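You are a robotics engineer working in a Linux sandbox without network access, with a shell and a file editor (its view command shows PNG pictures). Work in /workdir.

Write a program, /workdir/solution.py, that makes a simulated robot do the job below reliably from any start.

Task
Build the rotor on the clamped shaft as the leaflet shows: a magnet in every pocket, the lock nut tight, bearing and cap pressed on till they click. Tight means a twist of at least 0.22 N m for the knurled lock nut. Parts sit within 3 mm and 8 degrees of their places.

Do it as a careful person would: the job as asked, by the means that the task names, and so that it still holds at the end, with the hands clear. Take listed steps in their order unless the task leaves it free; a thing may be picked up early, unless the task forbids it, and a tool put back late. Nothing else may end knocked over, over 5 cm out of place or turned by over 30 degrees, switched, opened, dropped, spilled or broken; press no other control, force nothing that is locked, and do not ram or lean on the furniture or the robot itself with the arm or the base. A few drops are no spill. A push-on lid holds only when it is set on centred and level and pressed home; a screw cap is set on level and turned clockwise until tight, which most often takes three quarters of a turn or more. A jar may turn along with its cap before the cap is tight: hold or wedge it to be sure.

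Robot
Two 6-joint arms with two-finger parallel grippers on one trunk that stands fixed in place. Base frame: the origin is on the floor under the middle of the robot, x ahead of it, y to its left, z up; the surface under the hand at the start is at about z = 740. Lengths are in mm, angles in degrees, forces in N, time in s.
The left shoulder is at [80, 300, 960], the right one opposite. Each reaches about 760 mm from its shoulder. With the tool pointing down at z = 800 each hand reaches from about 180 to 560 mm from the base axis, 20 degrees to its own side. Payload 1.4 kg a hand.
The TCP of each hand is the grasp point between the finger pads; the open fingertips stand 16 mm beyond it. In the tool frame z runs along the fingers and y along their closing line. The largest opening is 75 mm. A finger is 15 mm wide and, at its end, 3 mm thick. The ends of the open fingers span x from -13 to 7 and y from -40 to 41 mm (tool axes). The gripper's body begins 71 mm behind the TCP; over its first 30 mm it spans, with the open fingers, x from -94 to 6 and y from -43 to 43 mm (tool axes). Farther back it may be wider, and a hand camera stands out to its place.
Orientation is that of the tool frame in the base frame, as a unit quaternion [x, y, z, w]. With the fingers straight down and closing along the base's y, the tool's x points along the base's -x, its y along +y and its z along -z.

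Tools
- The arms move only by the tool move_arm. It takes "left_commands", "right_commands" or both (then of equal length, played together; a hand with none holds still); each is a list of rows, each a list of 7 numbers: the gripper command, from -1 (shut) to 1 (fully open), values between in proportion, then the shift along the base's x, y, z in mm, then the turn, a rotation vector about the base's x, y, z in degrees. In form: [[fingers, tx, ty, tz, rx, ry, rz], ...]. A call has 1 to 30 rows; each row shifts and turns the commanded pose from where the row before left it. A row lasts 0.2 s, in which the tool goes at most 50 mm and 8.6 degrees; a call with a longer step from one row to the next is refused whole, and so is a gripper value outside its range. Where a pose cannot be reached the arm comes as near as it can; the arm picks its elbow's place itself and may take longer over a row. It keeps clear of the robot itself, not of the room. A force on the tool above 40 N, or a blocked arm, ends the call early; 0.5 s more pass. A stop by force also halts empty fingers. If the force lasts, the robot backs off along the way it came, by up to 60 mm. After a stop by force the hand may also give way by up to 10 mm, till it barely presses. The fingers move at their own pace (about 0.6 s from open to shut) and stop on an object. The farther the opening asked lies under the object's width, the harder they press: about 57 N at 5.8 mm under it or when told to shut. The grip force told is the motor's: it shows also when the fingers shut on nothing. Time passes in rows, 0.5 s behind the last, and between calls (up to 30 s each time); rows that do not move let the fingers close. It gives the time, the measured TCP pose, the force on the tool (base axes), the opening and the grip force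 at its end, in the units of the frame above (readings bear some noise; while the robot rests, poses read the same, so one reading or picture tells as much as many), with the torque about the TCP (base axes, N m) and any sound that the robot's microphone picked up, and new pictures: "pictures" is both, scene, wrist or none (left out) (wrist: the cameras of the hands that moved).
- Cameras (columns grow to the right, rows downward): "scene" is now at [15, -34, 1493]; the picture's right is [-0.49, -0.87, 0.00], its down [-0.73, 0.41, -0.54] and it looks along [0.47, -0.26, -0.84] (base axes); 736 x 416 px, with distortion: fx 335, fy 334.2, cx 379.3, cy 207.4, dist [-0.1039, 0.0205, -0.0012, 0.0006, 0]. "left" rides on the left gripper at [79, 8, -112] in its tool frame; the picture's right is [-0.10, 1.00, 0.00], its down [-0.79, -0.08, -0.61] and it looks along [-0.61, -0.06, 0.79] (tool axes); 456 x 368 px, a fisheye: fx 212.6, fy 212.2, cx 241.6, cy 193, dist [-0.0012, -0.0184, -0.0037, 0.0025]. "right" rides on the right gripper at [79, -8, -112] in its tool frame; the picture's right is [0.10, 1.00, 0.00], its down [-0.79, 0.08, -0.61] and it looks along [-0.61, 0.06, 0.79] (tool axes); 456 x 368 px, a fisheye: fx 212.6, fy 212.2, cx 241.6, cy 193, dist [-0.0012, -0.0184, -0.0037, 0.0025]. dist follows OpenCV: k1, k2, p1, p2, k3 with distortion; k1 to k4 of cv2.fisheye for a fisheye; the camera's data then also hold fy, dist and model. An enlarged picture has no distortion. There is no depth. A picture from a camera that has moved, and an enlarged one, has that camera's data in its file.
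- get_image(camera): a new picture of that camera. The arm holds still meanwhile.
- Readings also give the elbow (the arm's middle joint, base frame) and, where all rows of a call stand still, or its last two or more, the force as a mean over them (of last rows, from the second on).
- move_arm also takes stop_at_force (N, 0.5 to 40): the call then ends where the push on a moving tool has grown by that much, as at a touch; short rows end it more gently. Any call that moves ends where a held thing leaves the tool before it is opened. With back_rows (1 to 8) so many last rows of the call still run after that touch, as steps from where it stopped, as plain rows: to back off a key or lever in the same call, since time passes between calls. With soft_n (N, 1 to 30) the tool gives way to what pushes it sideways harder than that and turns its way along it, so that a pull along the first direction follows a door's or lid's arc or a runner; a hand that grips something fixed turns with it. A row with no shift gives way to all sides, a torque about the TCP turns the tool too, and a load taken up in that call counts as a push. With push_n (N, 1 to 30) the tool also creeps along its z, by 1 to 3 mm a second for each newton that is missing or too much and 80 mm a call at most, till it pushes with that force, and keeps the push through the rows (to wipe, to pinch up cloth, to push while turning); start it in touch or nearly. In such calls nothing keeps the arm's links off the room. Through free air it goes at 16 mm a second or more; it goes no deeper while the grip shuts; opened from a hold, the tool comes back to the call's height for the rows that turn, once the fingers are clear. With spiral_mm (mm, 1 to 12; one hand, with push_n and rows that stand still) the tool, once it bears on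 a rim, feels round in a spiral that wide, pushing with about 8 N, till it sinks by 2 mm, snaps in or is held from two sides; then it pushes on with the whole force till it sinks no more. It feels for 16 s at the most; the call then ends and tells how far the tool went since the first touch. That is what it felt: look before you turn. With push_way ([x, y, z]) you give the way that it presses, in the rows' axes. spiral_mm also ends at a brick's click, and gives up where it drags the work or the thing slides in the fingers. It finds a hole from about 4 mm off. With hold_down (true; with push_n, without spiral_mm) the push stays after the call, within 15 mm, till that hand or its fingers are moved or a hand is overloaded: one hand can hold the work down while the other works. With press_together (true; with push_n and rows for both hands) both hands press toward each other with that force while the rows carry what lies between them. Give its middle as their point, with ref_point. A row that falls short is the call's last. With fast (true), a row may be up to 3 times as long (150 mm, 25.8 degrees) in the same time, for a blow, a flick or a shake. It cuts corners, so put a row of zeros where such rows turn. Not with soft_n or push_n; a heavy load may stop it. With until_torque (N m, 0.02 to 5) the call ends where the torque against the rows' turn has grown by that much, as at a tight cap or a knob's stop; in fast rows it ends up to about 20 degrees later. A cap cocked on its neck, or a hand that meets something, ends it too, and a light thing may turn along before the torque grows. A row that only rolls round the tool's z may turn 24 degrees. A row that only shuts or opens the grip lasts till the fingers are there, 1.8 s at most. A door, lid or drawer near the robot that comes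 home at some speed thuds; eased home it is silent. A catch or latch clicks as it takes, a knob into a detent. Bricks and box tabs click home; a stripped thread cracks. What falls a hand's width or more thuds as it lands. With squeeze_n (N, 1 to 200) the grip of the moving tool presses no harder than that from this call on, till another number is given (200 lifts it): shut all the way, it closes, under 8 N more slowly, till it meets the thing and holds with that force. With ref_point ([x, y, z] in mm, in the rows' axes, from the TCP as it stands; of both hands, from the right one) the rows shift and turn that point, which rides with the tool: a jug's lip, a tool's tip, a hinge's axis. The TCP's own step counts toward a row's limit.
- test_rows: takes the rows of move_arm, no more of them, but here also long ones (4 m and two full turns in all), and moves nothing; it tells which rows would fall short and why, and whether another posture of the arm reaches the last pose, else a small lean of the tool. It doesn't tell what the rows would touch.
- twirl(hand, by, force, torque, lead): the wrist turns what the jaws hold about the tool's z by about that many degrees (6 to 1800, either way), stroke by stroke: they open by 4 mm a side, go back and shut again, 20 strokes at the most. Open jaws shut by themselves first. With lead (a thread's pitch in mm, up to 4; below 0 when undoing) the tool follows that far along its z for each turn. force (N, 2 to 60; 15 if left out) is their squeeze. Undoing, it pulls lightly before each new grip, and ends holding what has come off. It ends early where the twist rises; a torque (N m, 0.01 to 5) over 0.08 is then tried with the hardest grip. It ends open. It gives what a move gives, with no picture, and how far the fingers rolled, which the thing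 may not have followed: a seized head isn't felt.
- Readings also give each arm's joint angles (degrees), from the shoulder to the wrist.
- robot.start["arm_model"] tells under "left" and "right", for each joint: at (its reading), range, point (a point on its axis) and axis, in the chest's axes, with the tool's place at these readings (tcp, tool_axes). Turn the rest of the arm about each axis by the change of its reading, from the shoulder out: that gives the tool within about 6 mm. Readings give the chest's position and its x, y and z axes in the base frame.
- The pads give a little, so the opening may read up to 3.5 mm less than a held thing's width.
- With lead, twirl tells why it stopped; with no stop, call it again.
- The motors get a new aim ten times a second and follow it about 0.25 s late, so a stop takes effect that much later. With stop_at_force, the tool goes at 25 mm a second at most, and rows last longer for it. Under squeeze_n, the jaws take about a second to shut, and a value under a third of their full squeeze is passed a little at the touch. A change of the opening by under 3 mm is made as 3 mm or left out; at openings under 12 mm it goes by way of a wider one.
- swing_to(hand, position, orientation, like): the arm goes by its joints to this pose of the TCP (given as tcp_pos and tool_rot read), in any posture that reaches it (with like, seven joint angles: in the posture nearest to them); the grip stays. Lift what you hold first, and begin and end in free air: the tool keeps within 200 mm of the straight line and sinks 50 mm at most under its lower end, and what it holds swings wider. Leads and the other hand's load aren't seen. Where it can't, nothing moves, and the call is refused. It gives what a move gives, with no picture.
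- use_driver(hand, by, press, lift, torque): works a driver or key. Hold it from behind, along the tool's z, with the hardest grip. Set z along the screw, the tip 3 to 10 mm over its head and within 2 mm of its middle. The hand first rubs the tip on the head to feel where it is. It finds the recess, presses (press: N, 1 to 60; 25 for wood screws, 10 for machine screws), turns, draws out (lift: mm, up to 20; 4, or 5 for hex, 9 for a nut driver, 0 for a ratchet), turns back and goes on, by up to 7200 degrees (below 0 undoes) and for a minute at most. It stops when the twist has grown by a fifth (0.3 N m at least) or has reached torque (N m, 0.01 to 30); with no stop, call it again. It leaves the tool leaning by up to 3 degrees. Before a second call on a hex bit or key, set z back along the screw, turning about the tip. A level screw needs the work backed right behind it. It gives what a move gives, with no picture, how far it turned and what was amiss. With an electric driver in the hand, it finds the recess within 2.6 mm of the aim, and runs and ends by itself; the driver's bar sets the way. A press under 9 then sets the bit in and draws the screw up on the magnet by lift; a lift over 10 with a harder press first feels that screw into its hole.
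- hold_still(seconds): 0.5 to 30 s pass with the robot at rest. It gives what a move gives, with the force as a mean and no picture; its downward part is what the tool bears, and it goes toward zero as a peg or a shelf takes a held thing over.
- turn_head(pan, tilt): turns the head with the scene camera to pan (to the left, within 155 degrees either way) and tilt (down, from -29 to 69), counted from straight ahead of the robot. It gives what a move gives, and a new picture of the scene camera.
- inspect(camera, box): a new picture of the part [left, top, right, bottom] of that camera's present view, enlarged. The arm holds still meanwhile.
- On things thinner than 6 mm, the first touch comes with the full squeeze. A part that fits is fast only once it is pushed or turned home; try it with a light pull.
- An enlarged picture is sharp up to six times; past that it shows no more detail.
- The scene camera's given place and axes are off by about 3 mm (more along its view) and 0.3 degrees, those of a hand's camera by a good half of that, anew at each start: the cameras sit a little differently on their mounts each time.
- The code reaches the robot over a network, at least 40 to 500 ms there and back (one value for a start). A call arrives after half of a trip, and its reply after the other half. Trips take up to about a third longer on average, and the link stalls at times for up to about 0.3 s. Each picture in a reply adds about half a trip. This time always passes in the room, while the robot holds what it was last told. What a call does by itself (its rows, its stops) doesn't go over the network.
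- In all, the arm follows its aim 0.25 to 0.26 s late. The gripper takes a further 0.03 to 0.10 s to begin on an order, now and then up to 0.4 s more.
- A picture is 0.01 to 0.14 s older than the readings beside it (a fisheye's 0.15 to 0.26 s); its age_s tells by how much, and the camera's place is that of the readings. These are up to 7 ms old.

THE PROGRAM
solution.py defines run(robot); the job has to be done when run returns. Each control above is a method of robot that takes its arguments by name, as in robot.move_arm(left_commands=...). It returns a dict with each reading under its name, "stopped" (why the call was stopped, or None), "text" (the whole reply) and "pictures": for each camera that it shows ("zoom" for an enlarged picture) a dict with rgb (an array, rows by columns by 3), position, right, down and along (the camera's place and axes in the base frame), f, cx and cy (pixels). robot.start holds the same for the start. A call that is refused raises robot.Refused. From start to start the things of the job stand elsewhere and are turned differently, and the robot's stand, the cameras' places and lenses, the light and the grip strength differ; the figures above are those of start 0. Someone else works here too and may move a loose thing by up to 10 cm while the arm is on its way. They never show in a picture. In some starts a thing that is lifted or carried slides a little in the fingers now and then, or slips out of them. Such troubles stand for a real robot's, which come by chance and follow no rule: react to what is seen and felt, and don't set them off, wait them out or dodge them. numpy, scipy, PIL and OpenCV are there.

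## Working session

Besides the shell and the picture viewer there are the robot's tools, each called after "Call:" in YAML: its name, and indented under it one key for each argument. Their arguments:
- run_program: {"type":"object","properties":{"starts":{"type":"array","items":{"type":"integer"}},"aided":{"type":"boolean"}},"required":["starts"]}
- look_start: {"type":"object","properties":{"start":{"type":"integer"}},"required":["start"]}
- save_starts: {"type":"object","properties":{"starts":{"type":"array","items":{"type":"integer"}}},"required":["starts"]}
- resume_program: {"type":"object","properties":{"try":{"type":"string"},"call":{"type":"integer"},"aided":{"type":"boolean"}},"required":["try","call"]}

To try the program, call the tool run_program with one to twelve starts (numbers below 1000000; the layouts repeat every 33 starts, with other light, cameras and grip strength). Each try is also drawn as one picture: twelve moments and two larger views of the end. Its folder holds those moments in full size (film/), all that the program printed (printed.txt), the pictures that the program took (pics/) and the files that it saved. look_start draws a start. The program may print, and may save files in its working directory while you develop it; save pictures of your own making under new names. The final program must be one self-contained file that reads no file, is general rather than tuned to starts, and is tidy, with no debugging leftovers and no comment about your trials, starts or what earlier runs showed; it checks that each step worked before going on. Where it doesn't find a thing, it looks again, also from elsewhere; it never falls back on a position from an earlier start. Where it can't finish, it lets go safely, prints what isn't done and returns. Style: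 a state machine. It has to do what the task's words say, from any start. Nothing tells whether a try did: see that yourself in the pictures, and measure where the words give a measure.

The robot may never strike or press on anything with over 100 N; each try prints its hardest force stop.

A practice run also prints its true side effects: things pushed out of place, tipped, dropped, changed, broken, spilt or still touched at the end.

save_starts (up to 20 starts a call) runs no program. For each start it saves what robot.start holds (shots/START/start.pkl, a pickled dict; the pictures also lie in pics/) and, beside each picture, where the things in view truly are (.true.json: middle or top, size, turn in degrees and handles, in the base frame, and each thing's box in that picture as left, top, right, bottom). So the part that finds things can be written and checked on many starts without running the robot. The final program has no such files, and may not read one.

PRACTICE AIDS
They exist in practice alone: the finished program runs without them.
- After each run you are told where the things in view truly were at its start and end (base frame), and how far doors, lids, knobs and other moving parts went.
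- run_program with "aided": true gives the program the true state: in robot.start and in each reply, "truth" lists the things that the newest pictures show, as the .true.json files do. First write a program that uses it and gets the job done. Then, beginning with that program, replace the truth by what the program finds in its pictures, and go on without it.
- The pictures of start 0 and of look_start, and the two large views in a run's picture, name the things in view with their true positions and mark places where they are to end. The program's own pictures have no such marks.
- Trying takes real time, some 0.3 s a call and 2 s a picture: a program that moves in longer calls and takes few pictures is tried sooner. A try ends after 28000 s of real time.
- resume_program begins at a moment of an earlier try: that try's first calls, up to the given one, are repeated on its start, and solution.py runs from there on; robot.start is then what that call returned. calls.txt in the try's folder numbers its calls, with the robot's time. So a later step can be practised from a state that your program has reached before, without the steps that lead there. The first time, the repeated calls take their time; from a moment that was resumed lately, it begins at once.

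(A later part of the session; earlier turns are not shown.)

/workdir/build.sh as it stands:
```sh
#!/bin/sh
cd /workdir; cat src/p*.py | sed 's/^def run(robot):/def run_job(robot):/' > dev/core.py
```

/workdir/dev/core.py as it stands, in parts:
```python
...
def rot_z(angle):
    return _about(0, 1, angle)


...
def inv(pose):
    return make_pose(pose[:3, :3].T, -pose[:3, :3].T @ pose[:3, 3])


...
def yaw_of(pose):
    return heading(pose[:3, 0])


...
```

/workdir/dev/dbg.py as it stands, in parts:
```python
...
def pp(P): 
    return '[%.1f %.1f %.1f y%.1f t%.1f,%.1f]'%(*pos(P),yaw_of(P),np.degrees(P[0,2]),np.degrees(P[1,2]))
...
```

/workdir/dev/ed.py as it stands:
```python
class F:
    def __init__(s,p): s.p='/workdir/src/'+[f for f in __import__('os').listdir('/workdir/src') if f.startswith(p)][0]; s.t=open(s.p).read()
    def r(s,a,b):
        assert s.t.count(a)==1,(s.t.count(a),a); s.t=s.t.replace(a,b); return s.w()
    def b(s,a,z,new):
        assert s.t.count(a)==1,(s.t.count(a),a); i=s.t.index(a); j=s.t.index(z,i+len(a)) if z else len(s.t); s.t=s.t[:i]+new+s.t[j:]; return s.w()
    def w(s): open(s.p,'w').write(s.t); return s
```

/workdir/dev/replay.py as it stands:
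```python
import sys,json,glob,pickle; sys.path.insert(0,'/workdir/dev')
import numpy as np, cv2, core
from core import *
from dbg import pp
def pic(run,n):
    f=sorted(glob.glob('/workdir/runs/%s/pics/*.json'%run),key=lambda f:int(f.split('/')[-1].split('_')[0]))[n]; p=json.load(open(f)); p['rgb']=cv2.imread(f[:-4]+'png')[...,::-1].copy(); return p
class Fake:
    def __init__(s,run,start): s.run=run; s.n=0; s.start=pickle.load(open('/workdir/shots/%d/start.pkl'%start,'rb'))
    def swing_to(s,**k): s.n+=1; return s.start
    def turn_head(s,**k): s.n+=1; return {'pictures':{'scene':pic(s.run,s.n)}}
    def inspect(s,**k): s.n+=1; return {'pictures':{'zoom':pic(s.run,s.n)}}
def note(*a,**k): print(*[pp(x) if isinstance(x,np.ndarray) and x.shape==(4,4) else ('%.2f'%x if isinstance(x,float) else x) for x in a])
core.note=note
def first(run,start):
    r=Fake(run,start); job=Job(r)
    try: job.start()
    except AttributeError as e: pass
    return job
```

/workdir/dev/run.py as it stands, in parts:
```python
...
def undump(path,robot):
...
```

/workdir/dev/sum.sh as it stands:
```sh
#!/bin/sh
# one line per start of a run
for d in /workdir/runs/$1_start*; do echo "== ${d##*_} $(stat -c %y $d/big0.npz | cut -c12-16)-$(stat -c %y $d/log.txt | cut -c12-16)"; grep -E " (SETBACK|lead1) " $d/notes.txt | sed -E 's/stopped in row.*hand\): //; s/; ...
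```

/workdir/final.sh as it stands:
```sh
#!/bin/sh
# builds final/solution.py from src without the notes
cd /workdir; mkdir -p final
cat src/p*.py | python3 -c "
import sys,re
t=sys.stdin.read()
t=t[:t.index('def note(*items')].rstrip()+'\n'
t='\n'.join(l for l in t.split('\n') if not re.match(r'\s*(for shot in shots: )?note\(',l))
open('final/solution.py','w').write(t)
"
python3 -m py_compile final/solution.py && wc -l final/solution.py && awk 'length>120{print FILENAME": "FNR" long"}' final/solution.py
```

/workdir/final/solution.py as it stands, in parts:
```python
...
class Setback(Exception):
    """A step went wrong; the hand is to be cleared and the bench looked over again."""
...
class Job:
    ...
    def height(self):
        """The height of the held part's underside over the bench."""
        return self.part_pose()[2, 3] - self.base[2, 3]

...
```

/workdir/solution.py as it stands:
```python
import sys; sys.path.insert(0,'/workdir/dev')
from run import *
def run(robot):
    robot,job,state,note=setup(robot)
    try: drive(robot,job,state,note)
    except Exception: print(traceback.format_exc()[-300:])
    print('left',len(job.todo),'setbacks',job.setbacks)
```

Call:
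run_program:
  starts: [55,88,56,60,54,58]

```text
start 55: the program ran to its end; ended at 1896 s after 1045 calls; force stops 0; side effects: none; picture: runs/074_start55/film.png
truly, at the start (base frame, mm): balance disc middle [520.0, -99.0, 759.0], turned -90.0 degrees; rotor core middle [242.0, -183.0, 753.0], turned 39.0 degrees; magnet block middle [393.0, 328.0, 759.0], turned -112.0 degrees; magnet block middle [376.0, 285.0, 759.0], turned -112.0 degrees; magnet block middle [359.0, 243.0, 759.0], turned -112.0 degrees; magnet block middle [342.0, 200.0, 759.0], turned -112.0 degrees; magnet block middle [444.0, 307.0, 759.0], turned -112.0 degrees; magnet block middle [427.0, 264.0, 759.0], turned -112.0 degrees; balance disc middle [520.0, -194.0, 759.0], turned -90.0 degrees; rotor core middle [618.0, -161.0, 753.0], turned 11.0 degrees; magnet block middle [410.0, 222.0, 759.0], turned -112.0 degrees; magnet block middle [393.0, 179.0, 759.0], turned -112.0 degrees; magnet block middle [495.0, 286.0, 759.0], turned -112.0 degrees; magnet block middle [478.0, 244.0, 759.0], turned -112.0 degrees; magnet block middle [461.0, 201.0, 759.0], turned -112.0 degrees; magnet block middle [444.0, 159.0, 759.0], turned -112.0 degrees
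truly, at the end (base frame, mm): balance disc middle [455.0, 70.0, 843.0], turned -41.0 degrees; rotor core middle [455.0, 70.0, 802.0], turned -90.0 degrees; magnet block middle [444.0, 51.0, 827.0], turned 150.0 degrees; magnet block middle [466.0, 89.0, 802.0], turned -30.0 degrees; magnet block middle [477.0, 70.0, 827.0], turned -90.0 degrees; magnet block middle [444.0, 51.0, 802.0], turned 150.0 degrees; magnet block middle [444.0, 90.0, 802.0], turned -149.0 degrees; magnet block middle [443.0, 89.0, 827.0], turned -150.0 degrees; balance disc middle [455.0, 70.0, 786.0], turned 8.0 degrees; rotor core middle [455.0, 70.0, 828.0], turned -89.0 degrees; magnet block middle [432.0, 69.0, 827.0], turned -89.0 degrees; magnet block middle [466.0, 89.0, 827.0], turned -30.0 degrees; magnet block middle [466.0, 51.0, 802.0], turned -150.0 degrees; magnet block middle [477.0, 70.0, 802.0], turned -90.0 degrees; magnet block middle [466.0, 51.0, 827.0], turned -149.0 degrees; magnet block middle [432.0, 69.0, 802.0], turned -90.0 degrees
left 0 setbacks 0

start 88: the program ran to its end; ended at 1950 s after 1016 calls; force stops 0; side effects: none; picture: runs/074_start88/film.png
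truly, at the start (base frame, mm): balance disc middle [520.0, -99.0, 759.0], turned -90.0 degrees; rotor core middle [242.0, -183.0, 753.0], turned 39.0 degrees; magnet block middle [393.0, 328.0, 759.0], turned -112.0 degrees; magnet block middle [376.0, 285.0, 759.0], turned -112.0 degrees; magnet block middle [359.0, 243.0, 759.0], turned -112.0 degrees; magnet block middle [342.0, 200.0, 759.0], turned -112.0 degrees; magnet block middle [444.0, 307.0, 759.0], turned -112.0 degrees; magnet block middle [427.0, 264.0, 759.0], turned -112.0 degrees; balance disc middle [520.0, -194.0, 759.0], turned -90.0 degrees; rotor core middle [618.0, -161.0, 753.0], turned 11.0 degrees; magnet block middle [410.0, 222.0, 759.0], turned -112.0 degrees; magnet block middle [393.0, 179.0, 759.0], turned -112.0 degrees; magnet block middle [495.0, 286.0, 759.0], turned -112.0 degrees; magnet block middle [478.0, 244.0, 759.0], turned -112.0 degrees; magnet block middle [461.0, 201.0, 759.0], turned -112.0 degrees; magnet block middle [444.0, 159.0, 759.0], turned -112.0 degrees
truly, at the end (base frame, mm): balance disc middle [456.0, 70.0, 843.0], turned -61.0 degrees; rotor core middle [455.0, 70.0, 802.0], turned -91.0 degrees; magnet block middle [466.0, 50.0, 827.0], turned -152.0 degrees; magnet block middle [477.0, 70.0, 827.0], turned -90.0 degrees; magnet block middle [466.0, 50.0, 802.0], turned -151.0 degrees; magnet block middle [444.0, 90.0, 827.0], turned -151.0 degrees; magnet block middle [466.0, 89.0, 802.0], turned -31.0 degrees; magnet block middle [443.0, 51.0, 802.0], turned 149.0 degrees; balance disc middle [455.0, 70.0, 786.0], turned -48.0 degrees; rotor core middle [455.0, 70.0, 828.0], turned -91.0 degrees; magnet block middle [477.0, 70.0, 802.0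], turned -91.0 degrees; magnet block middle [443.0, 51.0, 827.0], turned 150.0 degrees; magnet block middle [467.0, 89.0, 827.0], turned -32.0 degrees; magnet block middle [433.0, 70.0, 802.0], turned -91.0 degrees; magnet block middle [432.0, 70.0, 827.0], turned -91.0 degrees; magnet block middle [444.0, 90.0, 802.0], turned -151.0 degrees
left 0 setbacks 0

start 56: the program ran to its end; ended at 1997 s after 1054 calls; force stops 0; side effects: none; picture: runs/074_start56/film.png
truly, at the start (base frame, mm): balance disc middle [521.0, -236.0, 759.0], turned -90.0 degrees; rotor core middle [536.0, -5.0, 753.0], turned -44.0 degrees; magnet block middle [458.0, 266.0, 759.0], turned -121.0 degrees; magnet block middle [434.0, 227.0, 759.0], turned -121.0 degrees; magnet block middle [411.0, 188.0, 759.0], turned -121.0 degrees; magnet block middle [387.0, 148.0, 759.0], turned -121.0 degrees; magnet block middle [505.0, 238.0, 759.0], turned -121.0 degrees; magnet block middle [481.0, 198.0, 759.0], turned -121.0 degrees; balance disc middle [521.0, -331.0, 759.0], turned -90.0 degrees; rotor core middle [605.0, -106.0, 753.0], turned 96.0 degrees; magnet block middle [458.0, 159.0, 759.0], turned -121.0 degrees; magnet block middle [434.0, 120.0, 759.0], turned -121.0 degrees; magnet block middle [552.0, 209.0, 759.0], turned -121.0 degrees; magnet block middle [528.0, 170.0, 759.0], turned -121.0 degrees; magnet block middle [505.0, 130.0, 759.0], turned -121.0 degrees; magnet block middle [481.0, 91.0, 759.0], turned -121.0 degrees
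truly, at the end (base frame, mm): balance disc middle [455.0, -30.0, 786.0], turned -32.0 degrees; rotor core middle [455.0, -30.0, 802.0], turned -92.0 degrees; magnet block middle [444.0, -11.0, 827.0], turned -151.0 degrees; magnet block middle [433.0, -29.0, 802.0], turned -92.0 degrees; magnet block middle [433.0, -30.0, 827.0], turned -91.0 degrees; magnet block middle [466.0, -49.0, 827.0], turned -150.0 degrees; magnet block middle [477.0, -30.0, 827.0], turned 90.0 degrees; balance disc middle [455.0, -30.0, 843.0], turned -10.0 degrees; rotor core middle [455.0, -30.0, 828.0], turned -90.0 degrees; magnet block middle [467.0, -11.0, 802.0], turned 149.0 degrees; magnet block middle [466.0, -11.0, 827.0], turned 149.0 degrees; magnet block middle [445.0, -10.0, 802.0], turned -152.0 degrees; magnet block middle [477.0, -31.0, 802.0], turned -92.0 degrees; magnet block middle [444.0, -49.0, 827.0], turned 150.0 degrees; knurled lock nut middle [455.0, -30.0, 852.0], turned -59.0 degrees; red-sealed bearing middle [455.0, -30.0, 866.0], turned 9.0 degrees
left 0 setbacks 0

start 60: the program ran to its end; ended at 1835 s after 988 calls; force stops 0; side effects: none; picture: runs/074_start60/film.png
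truly, at the start (base frame, mm): balance disc middle [521.0, -217.0, 759.0], turned -90.0 degrees; rotor core middle [554.0, -27.0, 753.0], turned -61.0 degrees; magnet block middle [393.0, 243.0, 759.0], turned -74.0 degrees; magnet block middle [406.0, 199.0, 759.0], turned -74.0 degrees; magnet block middle [418.0, 155.0, 759.0], turned -74.0 degrees; magnet block middle [431.0, 111.0, 759.0], turned -74.0 degrees; magnet block middle [446.0, 259.0, 759.0], turned -74.0 degrees; magnet block middle [458.0, 215.0, 759.0], turned -74.0 degrees; balance disc middle [521.0, -312.0, 759.0], turned -90.0 degrees; rotor core middle [436.0, -515.0, 753.0], turned -89.0 degrees; magnet block middle [471.0, 170.0, 759.0], turned -74.0 degrees; magnet block middle [484.0, 126.0, 759.0], turned -74.0 degrees; magnet block middle [498.0, 274.0, 759.0], turned -74.0 degrees; magnet block middle [511.0, 230.0, 759.0], turned -74.0 degrees; magnet block middle [524.0, 186.0, 759.0], turned -74.0 degrees; magnet block middle [537.0, 141.0, 759.0], turned -74.0 degrees
truly, at the end (base frame, mm): balance disc middle [455.0, -30.0, 843.0], turned -90.0 degrees; rotor core middle [455.0, -30.0, 802.0], turned -89.0 degrees; magnet block middle [465.0, -50.0, 828.0], turned -153.0 degrees; magnet block middle [444.0, -11.0, 802.0], turned -150.0 degrees; magnet block middle [477.0, -31.0, 828.0], turned -93.0 degrees; magnet block middle [466.0, -11.0, 802.0], turned -30.0 degrees; magnet block middle [467.0, -11.0, 827.0], turned -32.0 degrees; magnet block middle [477.0, -29.0, 802.0], turned -89.0 degrees; balance disc middle [455.0, -30.0, 786.0], turned -71.0 degrees; rotor core middle [455.0, -30.0, 828.0], turned -93.0 degrees; magnet block middle [443.0, -49.0, 827.0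], turned -32.0 degrees; magnet block middle [444.0, -49.0, 802.0], turned -29.0 degrees; magnet block middle [432.0, -29.0, 827.0], turned -92.0 degrees; magnet block middle [433.0, -30.0, 802.0], turned -91.0 degrees; magnet block middle [445.0, -10.0, 827.0], turned -152.0 degrees; knurled lock nut middle [455.0, -30.0, 852.0], turned -84.0 degrees
left 0 setbacks 0

start 54: the program ran to its end; ended at 1785 s after 940 calls; force stops 0; side effects: none; picture: runs/074_start54/film.png
truly, at the start (base frame, mm): balance disc middle [602.0, -213.0, 759.0], turned -80.0 degrees; rotor core middle [252.0, -282.0, 753.0], turned 8.0 degrees; magnet block middle [322.0, 257.0, 759.0], turned -66.0 degrees; magnet block middle [341.0, 215.0, 759.0], turned -66.0 degrees; magnet block middle [359.0, 173.0, 759.0], turned -66.0 degrees; magnet block middle [378.0, 131.0, 759.0], turned -66.0 degrees; magnet block middle [373.0, 279.0, 759.0], turned -66.0 degrees; magnet block middle [391.0, 237.0, 759.0], turned -66.0 degrees; balance disc middle [618.0, -307.0, 759.0], turned -80.0 degrees; rotor core middle [513.0, -243.0, 758.0], turned 131.0 degrees; magnet block middle [410.0, 195.0, 759.0], turned -66.0 degrees; magnet block middle [428.0, 153.0, 759.0], turned -66.0 degrees; magnet block middle [423.0, 302.0, 759.0], turned -66.0 degrees; magnet block middle [441.0, 259.0, 759.0], turned -66.0 degrees; magnet block middle [460.0, 217.0, 759.0], turned -66.0 degrees; magnet block middle [478.0, 175.0, 759.0], turned -66.0 degrees
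truly, at the end (base frame, mm): balance disc middle [455.0, -30.0, 843.0], turned -99.0 degrees; rotor core middle [455.0, -30.0, 802.0], turned -94.0 degrees; magnet block middle [433.0, -29.0, 802.0], turned -94.0 degrees; magnet block middle [442.0, -49.0, 802.0], turned -34.0 degrees; magnet block middle [466.0, -50.0, 827.0], turned -151.0 degrees; magnet block middle [477.0, -32.0, 802.0], turned -94.0 degrees; magnet block middle [467.0, -11.0, 827.0], turned -31.0 degrees; magnet block middle [465.0, -50.0, 802.0], turned -154.0 degrees; balance disc middle [455.0, -30.0, 786.0], turned -106.0 degrees; rotor core middle [455.0, -30.0, 828.0], turned -91.0 degrees; magnet block middle [467.0, -11.0, 802.0], turned 147.0 degrees; magnet block middle [443.0, -49.0, 827.0], turned -31.0 degrees; magnet block middle [444.0, -10.0, 827.0], turned -150.0 degrees; magnet block middle [433.0, -30.0, 827.0], turned -91.0 degrees; magnet block middle [477.0, -30.0, 827.0], turned -91.0 degrees; magnet block middle [445.0, -10.0, 802.0], turned -154.0 degrees
left 0 setbacks 0

start 58: the program ran to its end; ended at 2583 s after 1100 calls; force stops 0; side effects: none; picture: runs/074_start58/film.png
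truly, at the start (base frame, mm): balance disc middle [603.0, -166.0, 759.0], turned -91.0 degrees; rotor core middle [543.0, -344.0, 758.0], turned 164.0 degrees; magnet block middle [398.0, 269.0, 759.0], turned -88.0 degrees; magnet block middle [400.0, 223.0, 759.0], turned -88.0 degrees; magnet block middle [401.0, 177.0, 759.0], turned -88.0 degrees; magnet block middle [403.0, 131.0, 759.0], turned -88.0 degrees; magnet block middle [453.0, 271.0, 759.0], turned -88.0 degrees; magnet block middle [455.0, 225.0, 759.0], turned -88.0 degrees; balance disc middle [601.0, -261.0, 759.0], turned -91.0 degrees; rotor core middle [620.0, -14.0, 753.0], turned -94.0 degrees; magnet block middle [456.0, 179.0, 759.0], turned -88.0 degrees; magnet block middle [458.0, 133.0, 759.0], turned -88.0 degrees; magnet block middle [508.0, 273.0, 759.0], turned -88.0 degrees; magnet block middle [510.0, 227.0, 759.0], turned -88.0 degrees; magnet block middle [511.0, 181.0, 759.0], turned -88.0 degrees; magnet block middle [513.0, 135.0, 759.0], turned -88.0 degrees
truly, at the end (base frame, mm): balance disc middle [505.0, 19.0, 843.0], turned -42.0 degrees; rotor core middle [505.0, 20.0, 828.0], turned -90.0 degrees; magnet block middle [483.0, 20.0, 827.0], turned -90.0 degrees; magnet block middle [494.0, 40.0, 802.0], turned -151.0 degrees; magnet block middle [516.0, 1.0, 802.0], turned -151.0 degrees; magnet block middle [516.0, 1.0, 827.0], turned -150.0 degrees; magnet block middle [494.0, 1.0, 827.0], turned -30.0 degrees; magnet block middle [494.0, 1.0, 802.0], turned -31.0 degrees; balance disc middle [505.0, 20.0, 786.0], turned -22.0 degrees; rotor core middle [505.0, 20.0, 802.0], turned -90.0 degrees; magnet block middle [528.0, 20.0, 802.0], turned -90.0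 degrees; magnet block middle [516.0, 39.0, 827.0], turned -29.0 degrees; magnet block middle [516.0, 39.0, 802.0], turned -30.0 degrees; magnet block middle [527.0, 20.0, 827.0], turned -90.0 degrees; magnet block middle [483.0, 21.0, 802.0], turned -91.0 degrees; knurled lock nut middle [505.0, 20.0, 852.0], turned 32.0 degrees
left 0 setbacks 0
```

```bash
cd /workdir; dev/sum.sh 074 12; grep -h -A1 " deeper " runs/074*/notes.txt | grep -v "^--" | cut -c1-110
```

```text
== start54 08:33-09:10
== start55 08:33-09:17
163 the disc does not go onto the shaft
197 the disc does not go onto the shaft
== start56 08:33-09:16
956 the bearing does not go onto the shaft
992 the bearing does not go onto the shaft
== start58 08:33-09:24
138 the core is not where it was
165 lead1 core 1.00 [252 -27 743 y39 t0,0]
1028 the bearing does not go onto the shaft
== start60 08:33-09:11
852 the right arm was stopped: the held thing left the tool
932 the cap is not where it was
954 lead1 cap 0.93 [346 -155 741 y-0 t0,0]
== start88 08:33-09:17
86 deeper [2.2 0.7 -1.3 y-169.9 t40.1,7.0] [ 0.8 -0.2  0.6]
87 grip 30.70 [2.0 -0.2 -4.7 y0.0 t0.0,0.0] [-2.8 -1.   1. ]
110 deeper [1.4 0.1 -2.7 y-179.9 t43.8,0.1] [-1.7 -0.9  1. ]
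111 grip 28.30 [1.6 0.7 -3.4 y0.0 t0.0,0.0] [-1.9 -1.   1.5]
82 deeper [0.1 2.6 -2.6 y-149.9 t32.0,18.4] [-4.  -2.6  1.1]
83 grip 30.80 [1.2 1.1 -5.1 y0.0 t0.0,0.0] [-1.2 -0.5 -0.3]
963 deeper [-5.3 -0.1 -2.4 y179.8 t14.6,-0.1] [ 0.5 -0.4  1. ]
964 grip 14.80 [-0.5 -0.7 -6.3 y0.0 t0.0,0.0] [ 0.5  1.1 -0.2]
83 deeper [1.6 -0.8 -2.9 y-159.8 t38.1,14.0] [-2.  -0.4  0.9]
84 grip 30.10 [2.0 -0.5 -5.5 y0.0 t0.0,0.0] [-0.5  0.6  0.6]
107 deeper [2.2 1.4 -1.0 y-139.8 t31.2,26.1] [-1.6 -0.9 -0.2]
108 grip 28.70 [3.1 2.1 -3.1 y0.0 t0.0,0.0] [1.6 0.9 0.6]
```

```bash
cd /workdir; show(){ awk -v a=$2 -v b=$3 '$1>=a && $1<=b' runs/074_start$1/notes.txt | grep -vE "==" | sed -E 's/ +/ /g' | awk '$2!="rub" || n++%4==0' | cut -c1-105; }; show 55 118 166 | head -22; echo ...; show 55 166 240 | grep -vE " rub " | head -24; echo; show 56 915 960 | head -22;  echo ...; show 56 960 1030 | grep -vE " (rub|press) " | head -20
```

```text
119 down [341.2 -74.5 745.5 y-0.6 t-2.1,-1.2] 744.85
123 plan disc 2.23 right [-2.7 3.2 12.2 y130.0 t15.6,-18.5] [522.5 -196.8 758.5 y0.0 t-0.1,0.1] None Fals
126 see disc 0.96 [-5.7 -1.2 0.0 y-0.0 t0.2,0.3]
131 see disc 0.93 [-0.5 -0.5 -0.2 y-0.0 t-0.1,0.0]
134 grip 56.70 [0.1 -0.4 -1.7 y0.0 t0.0,0.0] [-0.8 -0.5 0.3]
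137 held 0.98 [-0.3 -0.2 -0.1 y-0.0 t0.2,0.3]
137 carry 0.00 None 240
140 held 0.93 [-0.4 -0.0 -0.3 y0.0 t0.1,-0.0]
141 plate 0.94 [-1.0 0.0 1.3 y-0.3 t0.1,0.0]
145 over [0.9 0.1 109.5 y0.1 t-0.2,0.1]
146 touch 104.50 [-0.8 -0.7 104.8 y-0.1 t0.2,0.3] [0.1 1.7 0.4]
147 rub 0 6 [2.1 1.6 103.0 y2.6 t0.7,0.6] [-0.2 1.3 -0.4]
151 rub 1 15 [0.6 -2.6 103.8 y-7.4 t-1.8,-1.9] [-4.3 -4.2 -1.6]
155 rub 4 6 [-1.4 0.1 104.8 y3.1 t0.3,0.4] [-0.2 2.5 1.1]
159 rub 6 6 [-0.8 -0.9 104.5 y3.2 t-0.4,0.1] [ 0.4 1.3 -1. ]
163 rub 7 6 [3.7 0.5 99.3 y-2.9 t-0.0,0.8] [ 1.6 2.8 -0.4]
163 SETBACK the disc does not go onto the shaft
...
168 held 0.96 [0.1 -0.0 -0.0 y-0.0 t-0.1,-0.0]
168 carry 0.00 None 20
171 held 0.98 [0.5 0.3 0.5 y-0.0 t-0.2,-0.1]
172 plate 0.90 [-1.3 0.1 1.1 y-0.4 t0.1,0.0]
176 over [1.1 0.7 110.6 y-0.1 t-0.1,0.0]
177 touch 104.50 [-0.0 -0.3 105.3 y-0.2 t0.1,0.4] [0.2 0.5 1.8]
197 SETBACK the disc does not go onto the shaft
202 held 0.98 [-0.3 -0.2 -0.3 y-0.0 t0.0,0.1]
202 carry 0.00 None 20
205 held 1.00 [-0.2 -0.2 -0.2 y0.0 t0.2,-0.0]
206 plate 0.85 [-1.2 -0.5 0.7 y-0.4 t0.0,0.1]
210 over [0.3 -0.1 113.0 y0.1 t0.3,0.3]
211 touch 104.50 [-0.4 -0.8 105.2 y0.1 t0.4,0.4] [3.3 1.6 2.1]
215 low [3.1 0.7 57.2 y0.2 t-1.0,-0.1]
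221 plate 0.75 [1.2 -1.9 0.5 y-0.2 t0.0,0.0]
222 seated disc 0.59 [0.4 0.4 -0.1 y-0.0 t0.3,0.9]
223 plan core 4.47 right [5.6 -1.0 27.2 y-10.0 t-32.4,5.7] [243.0 -184.8 740.2 y-51.3 t-0.4,0.1] None Fal
225 see core 1.00 [-3.2 -6.6 2.6 y-0.1 t0.6,0.8]
229 see core 1.00 [0.1 -0.7 -0.7 y0.0 t0.0,0.0]
232 grip 57.50 [-0.7 -0.6 -0.8 y0.0 t0.0,0.0] [ 0.8 -0.2 1.1]
235 held 1.00 [-1.4 -0.4 1.1 y-0.1 t0.0,0.0]
235 carry 0.00 None 0
238 held 1.00 [-0.0 0.0 -0.1 y-0.0 t-0.0,-0.0]
239 plate 0.92 [-0.6 -0.5 2.3 y-0.3 t0.2,-0.0]

916 see bearing 0.88 [0.8 -0.3 -0.7 y0.0 t0.0,0.1]
920 see bearing 0.95 [-0.3 0.2 0.3 y0.0 t-0.1,0.2]
924 grip 28.30 [-0.3 -0.3 -0.9 y0.0 t0.0,0.0] [ 0.4 -0.5 0.3]
927 held 0.86 [-1.7 -0.6 -0.1 y-0.0 t0.3,0.5]
927 carry 0.00 None 160
930 held 0.89 [0.3 -0.1 0.2 y0.0 t-0.1,0.2]
931 plate 0.84 [-0.9 0.1 0.9 y-0.4 t-0.0,0.0]
932 seated nut 0.64 [0.6 -0.4 0.0 y0.0 t-0.0,0.0]
936 touch 132.50 [-0.2 0.2 133.3 y-0.2 t0.1,0.0] [ 1.9 -0.1 1.7]
937 rub 0 6 [2.8 -3.0 132.6 y2.3 t0.3,0.3] [4.5 2.7 0.8]
941 rub 1 15 [-2.0 1.0 132.5 y-6.4 t-2.0,0.6] [-5.5 -3.7 -0.7]
945 rub 3 9 [-1.0 -0.8 132.8 y-4.2 t-1.3,-0.2] [-3.2 -3. -1. ]
949 rub 4 9 [0.2 2.6 133.3 y4.0 t1.0,1.2] [0.7 1.6 0.2]
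953 rub 6 9 [-1.1 1.4 133.1 y4.5 t0.2,1.6] [0.2 2.5 0.6]
956 SETBACK the bearing does not go onto the shaft
960 held 0.88 [-0.0 -0.0 -0.1 y0.0 t-0.1,0.0]
960 carry 0.00 None 20
...
960 held 0.88 [-0.0 -0.0 -0.1 y0.0 t-0.1,0.0]
960 carry 0.00 None 20
963 held 0.89 [-0.1 0.0 -0.1 y0.0 t-0.1,0.1]
964 plate 0.94 [-0.7 0.0 0.5 y-0.5 t0.0,0.0]
965 seated nut 0.82 [0.4 0.1 0.0 y0.0 t-0.0,0.0]
969 touch 132.50 [-0.8 -0.1 133.4 y-0.0 t0.5,0.4] [-0.5 0.4 0.5]
992 SETBACK the bearing does not go onto the shaft
996 held 0.88 [-0.1 -0.0 -0.1 y0.0 t-0.1,0.1]
996 carry 0.00 None 20
999 held 0.93 [0.1 0.0 0.0 y-0.0 t-0.1,-0.0]
1000 plate 0.86 [-0.3 0.1 0.5 y-0.6 t0.0,0.0]
1001 seated nut 0.78 [0.3 0.4 0.0 y-0.0 t-0.0,-0.0]
1005 touch 132.50 [2.5 -1.3 129.1 y0.0 t0.2,0.1] [3.3 2.8 0.3]
1013 eased [2.4 -0.7 122.4 y-0.3 t0.1,0.3] [-0.7 -0.8 -0.8]
1018 plate 0.84 [-0.2 0.4 0.4 y-0.6 t-0.0,0.0]
1019 seated bearing 0.80 [0.5 0.4 0.7 y-0.0 t0.8,0.1]
1020 plan cap 0.14 right [-2.6 0.0 21.6 y180.0 t14.8,0.0] [333.3 -100.4 740.1 y0.0 t0.1,-0.1] None False
1023 see cap 1.00 [-3.4 -2.6 0.4 y0.0 t-0.4,0.1]
1027 see cap 1.00 [-1.4 1.4 0.7 y-0.0 t-0.3,-0.1]
1030 grip 14.50 [0.0 0.2 -0.2 y0.0 t0.0,0.0] [0.5 0.5 1.2]
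```

```bash
cd /workdir; pr(){ awk -v a=$2 -v b=$3 '$1>=a && $1<=b && ($2=="rub"||$2=="touch")' runs/074_start$1/notes.txt | sed -E 's/ y-?[0-9.]+ t[^]]*\].*//; s/ rub / /; s/^[0-9]+ //' | tr '\n' ';'; echo; echo; }; pr 55 146 163; pr 55 177 197; pr 55 211 215; pr 56 936 956; pr 56 969 992; pr 58 1000 1028; pr 58 1029 1050;  grep -h "does not go onto" runs/06[5-9]_*/notes.txt runs/07*/notes.txt | cut -d' ' -f3- | sort | uniq -c; python3 - <<'E'
import glob,collections
c=collections.defaultdict(list)
for f in glob.glob('/workdir/runs/06[5-9]_*/notes.txt')+glob.glob('/workdir/runs/07[04]*/notes.txt'):
    kind=None;n=None
    for l in open(f):
        w=l.split()
        if len(w)<3: continue
        if w[1]=='plan': kind=w[2]
        if w[1]=='rub': n[1]=int(w[2])+1
        elif w[1]=='touch': n=[w[2],0]; c[kind,w[2]].append(n)
for k,v in c.items(): print(k,sorted(collections.Counter(x[1] for x in v).items()))
E
```

```text
touch 104.50 [-0.8 -0.7 104.8;0 6 [2.1 1.6 103.0;1 6 [0.7 -2.1 104.5;1 9 [-0.4 -1.6 105.2;1 12 [0.6 -2.3 103.7;1 15 [0.6 -2.6 103.8;2 6 [-1.5 0.6 105.2;2 9 [-0.2 3.0 103.5;3 6 [2.0 -3.6 104.6;4 6 [-1.4 0.1 104.8;4 9 [-1.7 0.5 104.8;4 12 [-1.8 2.0 103.9;5 6 [3.6 -2.2 103.0;6 6 [-0.8 -0.9 104.5;6 9 [-1.0 -0.5 103.7;6 12 [-1.1 -0.6 103.5;6 15 [-1.6 -0.8 104.1;7 6 [3.7 0.5 99.3;

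touch 104.50 [-0.0 -0.3 105.3;0 6 [-0.3 0.5 105.7;0 9 [0.9 3.1 104.4;1 6 [2.0 -1.8 104.8;1 9 [2.6 -2.9 105.0;2 6 [-0.3 -0.1 105.5;2 9 [-1.0 1.0 104.9;2 12 [-1.5 1.7 105.4;2 15 [-1.5 2.2 105.3;3 6 [3.4 -2.2 105.1;4 6 [0.1 0.5 104.5;4 9 [-1.0 0.2 105.5;4 12 [-1.3 0.3 104.3;4 15 [-1.5 0.1 104.5;5 6 [2.6 1.2 105.3;6 6 [-0.1 -0.4 104.8;6 9 [0.1 -0.9 104.6;6 12 [-0.5 -1.2 105.1;6 15 [-0.2 -1.4 104.2;7 6 [-0.1 2.3 105.4;7 9 [0.2 2.9 106.0;

touch 104.50 [-0.4 -0.8 105.2;0 6 [-0.1 -0.1 104.9;0 9 [-0.1 0.3 105.2;0 12 [2.4 2.7 100.7;

touch 132.50 [-0.2 0.2 133.3;0 6 [2.8 -3.0 132.6;1 6 [-1.7 0.2 133.6;1 9 [-1.8 0.6 132.6;1 12 [-2.1 0.9 132.7;1 15 [-2.0 1.0 132.5;2 6 [-0.2 0.5 134.0;2 9 [2.6 0.4 132.9;3 6 [-0.7 -1.4 132.9;3 9 [-1.0 -0.8 132.8;3 12 [-1.6 -0.3 132.7;3 15 [-1.1 -1.9 132.9;4 6 [-0.9 0.8 133.7;4 9 [0.2 2.6 133.3;4 12 [0.8 2.9 133.1;5 6 [0.7 -3.5 133.3;6 6 [-1.3 0.8 133.4;6 9 [-1.1 1.4 133.1;6 12 [-1.2 2.0 132.9;6 15 [-1.4 2.1 133.1;7 6 [2.6 -4.0 134.3;

touch 132.50 [-0.8 -0.1 133.4;0 6 [2.0 0.6 131.7;0 9 [2.3 0.9 131.1;0 12 [3.6 -0.9 131.6;1 6 [-0.7 -0.9 133.2;1 9 [-0.8 -1.0 133.1;1 12 [-1.2 -0.3 132.7;1 15 [-1.5 -0.3 132.7;2 6 [0.2 2.5 133.7;2 9 [0.5 2.9 133.5;3 6 [0.8 -2.8 133.2;4 6 [-0.9 0.8 133.7;4 9 [-1.3 1.8 133.2;4 12 [-1.0 2.0 133.6;4 15 [-0.6 3.1 133.1;5 6 [0.5 -1.7 133.3;5 9 [2.4 -3.8 134.2;6 6 [-1.2 1.0 132.9;6 9 [-1.3 1.1 132.7;6 12 [-1.3 1.1 132.9;6 15 [-1.7 1.3 132.5;7 6 [0.7 -0.3 133.6;7 9 [1.2 1.5 133.4;7 12 [4.2 -0.9 132.5;

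touch 132.50 [-1.9 -0.2 133.6;0 6 [2.0 -0.6 131.4;0 9 [2.6 -0.6 130.9;1 6 [-0.8 -1.4 133.3;1 9 [-1.2 -1.6 133.6;1 12 [-1.2 -1.4 132.7;1 15 [-0.1 -0.4 130.1;2 6 [1.2 1.1 132.4;2 9 [1.2 2.7 132.6;3 6 [0.4 -2.5 132.6;3 9 [-0.1 -2.8 132.7;4 6 [-2.2 2.2 132.7;5 6 [1.6 -3.1 134.2;6 6 [-2.2 0.5 134.2;6 9 [-2.6 1.4 134.0;7 6 [2.1 -0.6 131.4;7 9 [2.4 -0.8 131.2;7 12 [3.5 -0.9 132.1;

touch 132.50 [-0.9 -0.2 132.7;0 6 [1.3 1.5 131.1;0 9 [2.7 0.1 131.5;1 6 [-0.3 -1.1 131.8;1 9 [-0.4 -1.3 132.1;1 12 [-0.5 -1.6 132.2;1 15 [0.3 -0.7 130.5;2 6 [0.8 2.4 129.4;

      5 the bearing does not go onto the shaft
      2 the disc does not go onto the shaft
('disc', '104.50') [(0, 20), (1, 22), (2, 8), (3, 4), (8, 2)]
('core', '104.50') [(0, 91), (1, 13), (2, 3), (3, 1)]
('nut', '132.50') [(0, 38), (1, 13)]
('nut', '121.50') [(0, 32), (1, 18), (2, 1)]
('bearing', '132.50') [(0, 27), (1, 14), (2, 2), (3, 4), (4, 3), (6, 1), (8, 5)]
('cap', '141.50') [(0, 38), (1, 13)]
```

```bash
cd /workdir; cat > /tmp/tb.py <<'E'
import sys; sys.path.insert(0,'/workdir/dev')
from run import *
import glob,re,collections
class R: pass
c=collections.defaultdict(list)
for f in glob.glob('/workdir/runs/06[6-9]_*/notes.txt')+glob.glob('/workdir/runs/07[04]*/notes.txt'):
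    run=f.split('/')[-2]; st=None; rubs=0
    for l in open(f):
        w=l.split()
        if len(w)>2 and w[1]=='==': st=w[0]; rubs=0
        if len(w)>2 and w[1]=='rub': rubs=int(w[2])+1
        if len(w)>2 and w[1]=='eased':
            try: job,_=undump('/workdir/runs/%s/st/%s.pkl'%(run,st),R())
            except Exception as e: continue
            v=[float(x) for x in re.findall(r'-?[\d.]+',l.split('eased')[1])[:3]]
            g=inv(job.held); facing=yaw_of(g)+180
            c[job.kind.name].append([*(rot_z(-facing)[:2,:2]@v[:2]),v[2],rubs])
for k,v in c.items():
    v=np.array(v); print(k,len(v),'mean',v.mean(0).round(2),'sd',v.std(0).round(2))
E
time python3 /tmp/tb.py
```

```text
bearing 43 mean [ -0.62  -0.44 122.14   0.84] sd [0.76 0.8  0.48 1.35]
cap 43 mean [  0.17  -0.32 132.7    0.23] sd [0.6  0.69 0.47 0.42]
real	0m30.329s
user	0m14.880s
sys	0m14.864s
```

```bash
cd /workdir; python3 - <<'E'
import sys; sys.path.insert(0,'dev')
from ed import F
f=F('p7')
f.r("""        raise Setback("the %s does not go onto the shaft" % self.kind.name)
""","""        if self.height() >= step - 2.5:
            raise Setback("the %s does not go onto the shaft" % self.kind.name)
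""")
E
./build.sh; ./final.sh; python dev/lint.py; grep -n -E "note|DEBUG" final/solution.py; cp final/solution.py solution.py; cp final/solution.py final/v075.py
```

```text
2314 final/solution.py
unused: []
plate_edges {'eye'}
core_edges {'eye'}
undefined: set()
```

Call:
run_program:
  starts: [28,29,30,31,32]

```text
start 28: the program ran to its end; ended at 1997 s after 943 calls; force stops 0; side effects: none; picture: runs/075_start28/film.png
truly, at the start (base frame, mm): balance disc middle [573.0, -94.0, 759.0], turned -91.0 degrees; rotor core middle [295.0, -156.0, 753.0], turned 15.0 degrees; magnet block middle [337.0, 320.0, 759.0], turned -73.0 degrees; magnet block middle [350.0, 276.0, 759.0], turned -73.0 degrees; magnet block middle [363.0, 232.0, 759.0], turned -73.0 degrees; magnet block middle [376.0, 188.0, 759.0], turned -73.0 degrees; magnet block middle [389.0, 336.0, 759.0], turned -73.0 degrees; magnet block middle [402.0, 291.0, 759.0], turned -73.0 degrees; balance disc middle [572.0, -189.0, 759.0], turned -91.0 degrees; rotor core middle [384.0, 77.0, 753.0], turned -94.0 degrees; magnet block middle [416.0, 247.0, 759.0], turned -73.0 degrees; magnet block middle [429.0, 203.0, 759.0], turned -73.0 degrees; magnet block middle [442.0, 351.0, 759.0], turned -73.0 degrees; magnet block middle [455.0, 307.0, 759.0], turned -73.0 degrees; magnet block middle [468.0, 263.0, 759.0], turned -73.0 degrees; magnet block middle [481.0, 219.0, 759.0], turned -73.0 degrees
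truly, at the end (base frame, mm): balance disc middle [505.0, 70.0, 786.0], turned -21.0 degrees; rotor core middle [505.0, 70.0, 828.0], turned -90.0 degrees; magnet block middle [516.0, 51.0, 827.0], turned -151.0 degrees; magnet block middle [483.0, 70.0, 802.0], turned -89.0 degrees; magnet block middle [483.0, 70.0, 827.0], turned -90.0 degrees; magnet block middle [494.0, 51.0, 802.0], turned -30.0 degrees; magnet block middle [494.0, 51.0, 827.0], turned -30.0 degrees; magnet block middle [494.0, 90.0, 827.0], turned 29.0 degrees; balance disc middle [505.0, 70.0, 843.0], turned -41.0 degrees; rotor core middle [505.0, 70.0, 802.0], turned -89.0 degrees; magnet block middle [516.0, 89.0, 827.0], turned -30.0 degrees; magnet block middle [516.0, 89.0, 802.0], turned -29.0 degrees; magnet block middle [517.0, 51.0, 802.0], turned -149.0 degrees; magnet block middle [494.0, 89.0, 802.0], turned -149.0 degrees; magnet block middle [528.0, 70.0, 827.0], turned -91.0 degrees; knurled lock nut middle [505.0, 70.0, 852.0], turned -34.0 degrees
Not done: bearing, cap (no bearing is to be seen and reached)

start 29: the program ran to its end; ended at 1775 s after 900 calls; force stops 0; side effects: none; picture: runs/075_start29/film.png
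truly, at the start (base frame, mm): balance disc middle [471.0, -317.0, 759.0], turned -90.0 degrees; rotor core middle [413.0, -222.0, 756.0], turned -86.0 degrees; magnet block middle [337.0, 180.0, 759.0], turned -124.0 degrees; magnet block middle [312.0, 142.0, 759.0], turned -124.0 degrees; magnet block middle [286.0, 104.0, 759.0], turned -124.0 degrees; magnet block middle [260.0, 66.0, 759.0], turned -124.0 degrees; magnet block middle [383.0, 149.0, 759.0], turned -124.0 degrees; magnet block middle [357.0, 111.0, 759.0], turned -124.0 degrees; balance disc middle [471.0, -412.0, 759.0], turned -90.0 degrees; rotor core middle [284.0, -287.0, 753.0], turned 77.0 degrees; magnet block middle [331.0, 73.0, 759.0], turned -124.0 degrees; magnet block middle [306.0, 35.0, 759.0], turned -124.0 degrees; magnet block middle [428.0, 119.0, 759.0], turned -124.0 degrees; magnet block middle [403.0, 80.0, 759.0], turned -124.0 degrees; magnet block middle [377.0, 42.0, 759.0], turned -124.0 degrees; magnet block middle [351.0, 4.0, 759.0], turned -124.0 degrees
truly, at the end (base frame, mm): balance disc middle [406.0, -130.0, 843.0], turned -150.0 degrees; rotor core middle [405.0, -130.0, 802.0], turned -94.0 degrees; magnet block middle [382.0, -129.0, 802.0], turned -95.0 degrees; magnet block middle [392.0, -149.0, 802.0], turned 147.0 degrees; magnet block middle [395.0, -110.0, 802.0], turned 27.0 degrees; magnet block middle [393.0, -149.0, 827.0], turned 148.0 degrees; magnet block middle [383.0, -129.0, 827.0], turned -93.0 degrees; magnet block middle [417.0, -111.0, 802.0], turned -33.0 degrees; balance disc middle [405.0, -130.0, 786.0], turned -162.0 degrees; rotor core middle [405.0, -130.0, 828.0], turned -92.0 degrees; magnet block middle [427.0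, -131.0, 827.0], turned -91.0 degrees; magnet block middle [416.0, -111.0, 827.0], turned -31.0 degrees; magnet block middle [394.0, -110.0, 827.0], turned -151.0 degrees; magnet block middle [415.0, -150.0, 802.0], turned -154.0 degrees; magnet block middle [427.0, -132.0, 802.0], turned -93.0 degrees; magnet block middle [415.0, -150.0, 827.0], turned -152.0 degrees
The rotor is built.

start 30: the program ran to its end; ended at 1902 s after 958 calls; force stops 0; side effects: none; picture: runs/075_start30/film.png
truly, at the start (base frame, mm): balance disc middle [419.0, -238.0, 759.0], turned -97.0 degrees; rotor core middle [284.0, -314.0, 757.0], turned -157.0 degrees; magnet block middle [344.0, 232.0, 759.0], turned -78.0 degrees; magnet block middle [354.0, 187.0, 759.0], turned -78.0 degrees; magnet block middle [364.0, 143.0, 759.0], turned -78.0 degrees; magnet block middle [374.0, 98.0, 759.0], turned -78.0 degrees; magnet block middle [398.0, 244.0, 759.0], turned -78.0 degrees; magnet block middle [408.0, 199.0, 759.0], turned -78.0 degrees; balance disc middle [408.0, -332.0, 759.0], turned -97.0 degrees; rotor core middle [490.0, -556.0, 753.0], turned 0.0 degrees; magnet block middle [418.0, 154.0, 759.0], turned -78.0 degrees; magnet block middle [428.0, 110.0, 759.0], turned -78.0 degrees; magnet block middle [451.0, 256.0, 759.0], turned -78.0 degrees; magnet block middle [461.0, 211.0, 759.0], turned -78.0 degrees; magnet block middle [471.0, 166.0, 759.0], turned -78.0 degrees; magnet block middle [481.0, 121.0, 759.0], turned -78.0 degrees
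truly, at the end (base frame, mm): balance disc middle [454.0, -80.0, 843.0], turned -120.0 degrees; rotor core middle [455.0, -80.0, 802.0], turned -88.0 degrees; magnet block middle [433.0, -80.0, 802.0], turned -89.0 degrees; magnet block middle [444.0, -99.0, 827.0], turned -29.0 degrees; magnet block middle [477.0, -79.0, 802.0], turned -88.0 degrees; magnet block middle [467.0, -98.0, 802.0], turned -149.0 degrees; magnet block middle [466.0, -61.0, 827.0], turned -29.0 degrees; magnet block middle [465.0, -60.0, 802.0], turned -28.0 degrees; balance disc middle [455.0, -80.0, 786.0], turned -157.0 degrees; rotor core middle [455.0, -80.0, 828.0], turned -90.0 degrees; magnet block middle [477.0, -80.0, 828.0], turned -90.0 degrees; magnet block middle [466.0, -99.0, 827.0], turned -150.0 degrees; magnet block middle [443.0, -61.0, 802.0], turned -149.0 degrees; magnet block middle [433.0, -80.0, 827.0], turned -90.0 degrees; magnet block middle [444.0, -61.0, 827.0], turned -150.0 degrees; magnet block middle [444.0, -99.0, 802.0], turned -29.0 degrees
The rotor is built.

start 31: the program ran to its end; ended at 1686 s after 938 calls; force stops 0; side effects: none; picture: runs/075_start31/film.png
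truly, at the start (base frame, mm): balance disc middle [535.0, -296.0, 759.0], turned -84.0 degrees; rotor core middle [297.0, -158.0, 753.0], turned -136.0 degrees; magnet block middle [381.0, 128.0, 759.0], turned -76.0 degrees; magnet block middle [392.0, 84.0, 759.0], turned -76.0 degrees; magnet block middle [404.0, 39.0, 759.0], turned -76.0 degrees; magnet block middle [415.0, -5.0, 759.0], turned -76.0 degrees; magnet block middle [435.0, 142.0, 759.0], turned -76.0 degrees; magnet block middle [446.0, 97.0, 759.0], turned -76.0 degrees; balance disc middle [545.0, -391.0, 759.0], turned -84.0 degrees; rotor core middle [316.0, -292.0, 753.0], turned -116.0 degrees; magnet block middle [457.0, 53.0, 759.0], turned -76.0 degrees; magnet block middle [468.0, 8.0, 759.0], turned -76.0 degrees; magnet block middle [488.0, 155.0, 759.0], turned -76.0 degrees; magnet block middle [499.0, 111.0, 759.0], turned -76.0 degrees; magnet block middle [510.0, 66.0, 759.0], turned -76.0 degrees; magnet block middle [521.0, 21.0, 759.0], turned -76.0 degrees
truly, at the end (base frame, mm): balance disc middle [405.0, -130.0, 786.0], turned -114.0 degrees; rotor core middle [405.0, -130.0, 802.0], turned -90.0 degrees; magnet block middle [427.0, -130.0, 827.0], turned -90.0 degrees; magnet block middle [394.0, -111.0, 802.0], turned 31.0 degrees; magnet block middle [416.0, -111.0, 802.0], turned -29.0 degrees; magnet block middle [427.0, -130.0, 802.0], turned -91.0 degrees; magnet block middle [394.0, -150.0, 827.0], turned -31.0 degrees; magnet block middle [416.0, -111.0, 827.0], turned -30.0 degrees; balance disc middle [405.0, -130.0, 843.0], turned -114.0 degrees; rotor core middle [405.0, -130.0, 828.0], turned -90.0 degrees; magnet block middle [416.0, -149.0, 827.0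], turned -150.0 degrees; magnet block middle [416.0, -149.0, 802.0], turned -150.0 degrees; magnet block middle [382.0, -130.0, 802.0], turned -91.0 degrees; magnet block middle [394.0, -111.0, 827.0], turned -150.0 degrees; magnet block middle [382.0, -130.0, 827.0], turned -90.0 degrees; magnet block middle [393.0, -149.0, 802.0], turned -31.0 degrees
The rotor is built.

start 32: the program ran to its end; ended at 1910 s after 944 calls; force stops 0; side effects: none; picture: runs/075_start32/film.png
truly, at the start (base frame, mm): balance disc middle [497.0, -120.0, 759.0], turned -94.0 degrees; rotor core middle [597.0, -163.0, 753.0], turned 130.0 degrees; magnet block middle [559.0, 341.0, 759.0], turned -125.0 degrees; magnet block middle [533.0, 303.0, 759.0], turned -125.0 degrees; magnet block middle [507.0, 265.0, 759.0], turned -125.0 degrees; magnet block middle [481.0, 227.0, 759.0], turned -125.0 degrees; magnet block middle [605.0, 309.0, 759.0], turned -125.0 degrees; magnet block middle [578.0, 272.0, 759.0], turned -125.0 degrees; balance disc middle [491.0, -215.0, 759.0], turned -94.0 degrees; rotor core middle [607.0, -33.0, 753.0], turned 50.0 degrees; magnet block middle [552.0, 234.0, 759.0], turned -125.0 degrees; magnet block middle [526.0, 196.0, 759.0], turned -125.0 degrees; magnet block middle [650.0, 278.0, 759.0], turned -125.0 degrees; magnet block middle [624.0, 240.0, 759.0], turned -125.0 degrees; magnet block middle [597.0, 203.0, 759.0], turned -125.0 degrees; magnet block middle [571.0, 165.0, 759.0], turned -125.0 degrees
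truly, at the end (base frame, mm): balance disc middle [455.0, 70.0, 786.0], turned 178.0 degrees; rotor core middle [455.0, 70.0, 802.0], turned -90.0 degrees; magnet block middle [466.0, 89.0, 827.0], turned -31.0 degrees; magnet block middle [443.0, 51.0, 827.0], turned 149.0 degrees; magnet block middle [444.0, 51.0, 802.0], turned 150.0 degrees; magnet block middle [477.0, 70.0, 827.0], turned -91.0 degrees; magnet block middle [433.0, 70.0, 827.0], turned -91.0 degrees; magnet block middle [477.0, 70.0, 802.0], turned -91.0 degrees; balance disc middle [455.0, 70.0, 843.0], turned -34.0 degrees; rotor core middle [455.0, 70.0, 828.0], turned -90.0 degrees; magnet block middle [466.0, 51.0, 802.0], turned -150.0 degrees; magnet block middle [432.0, 70.0, 802.0], turned -90.0 degrees; magnet block middle [444.0, 89.0, 802.0], turned -151.0 degrees; magnet block middle [444.0, 90.0, 827.0], turned -151.0 degrees; knurled lock nut middle [455.0, 70.0, 852.0], turned -160.0 degrees; red-sealed bearing middle [455.0, 70.0, 866.0], turned 12.0 degrees
The rotor is built.
```

```bash
cd /workdir; awk 'NR>1 && $4=="inspect" && p=="inspect"{c++} $4!="inspect"{ if(c>7) printf "%s@%s(%d) ", $1,$2,c; c=0} {p=$4}' runs/075_start28/calls.txt; python3 - <<'E'
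import sys; sys.path.insert(0,'/workdir/dev')
from replay import *
job=first('075_start28',22); print(pp(job.plate))
cv2.imwrite('/tmp/a.png',job.head.view.rgb[:,300:1200,::-1])
E
```

```text
23@64.3(18) plate 0.96 [502.9 68.3 742.2 y179.8 t-0.1,-0.0]
stock core 0.86 1.00 [382.8 75.6 740.3 y175.6 t-0.5,-0.2]
stock core 0.81 1.00 [292.0 -158.1 740.4 y-75.6 t-0.6,0.4]
stock disc 0.71 0.70 [569.3 -191.6 758.6 y0.0 t-0.5,0.1]
stock disc 0.68 0.52 [570.9 -96.6 758.5 y0.0 t-0.1,0.1]
stock bearing 0.70 0.95 [759.6 -166.1 740.1 y0.0 t-0.6,0.1]
stock cap 0.85 1.00 [498.6 -20.4 740.1 y0.0 t0.2,-0.0]
stock nut 0.68 0.92 [567.1 -303.1 740.2 y0.0 t-0.3,0.1]
tray [407.3 271.8 740.0 y16.3 t-0.0,-0.0]
[502.9 68.3 742.2 y179.8 t-0.1,-0.0]
```

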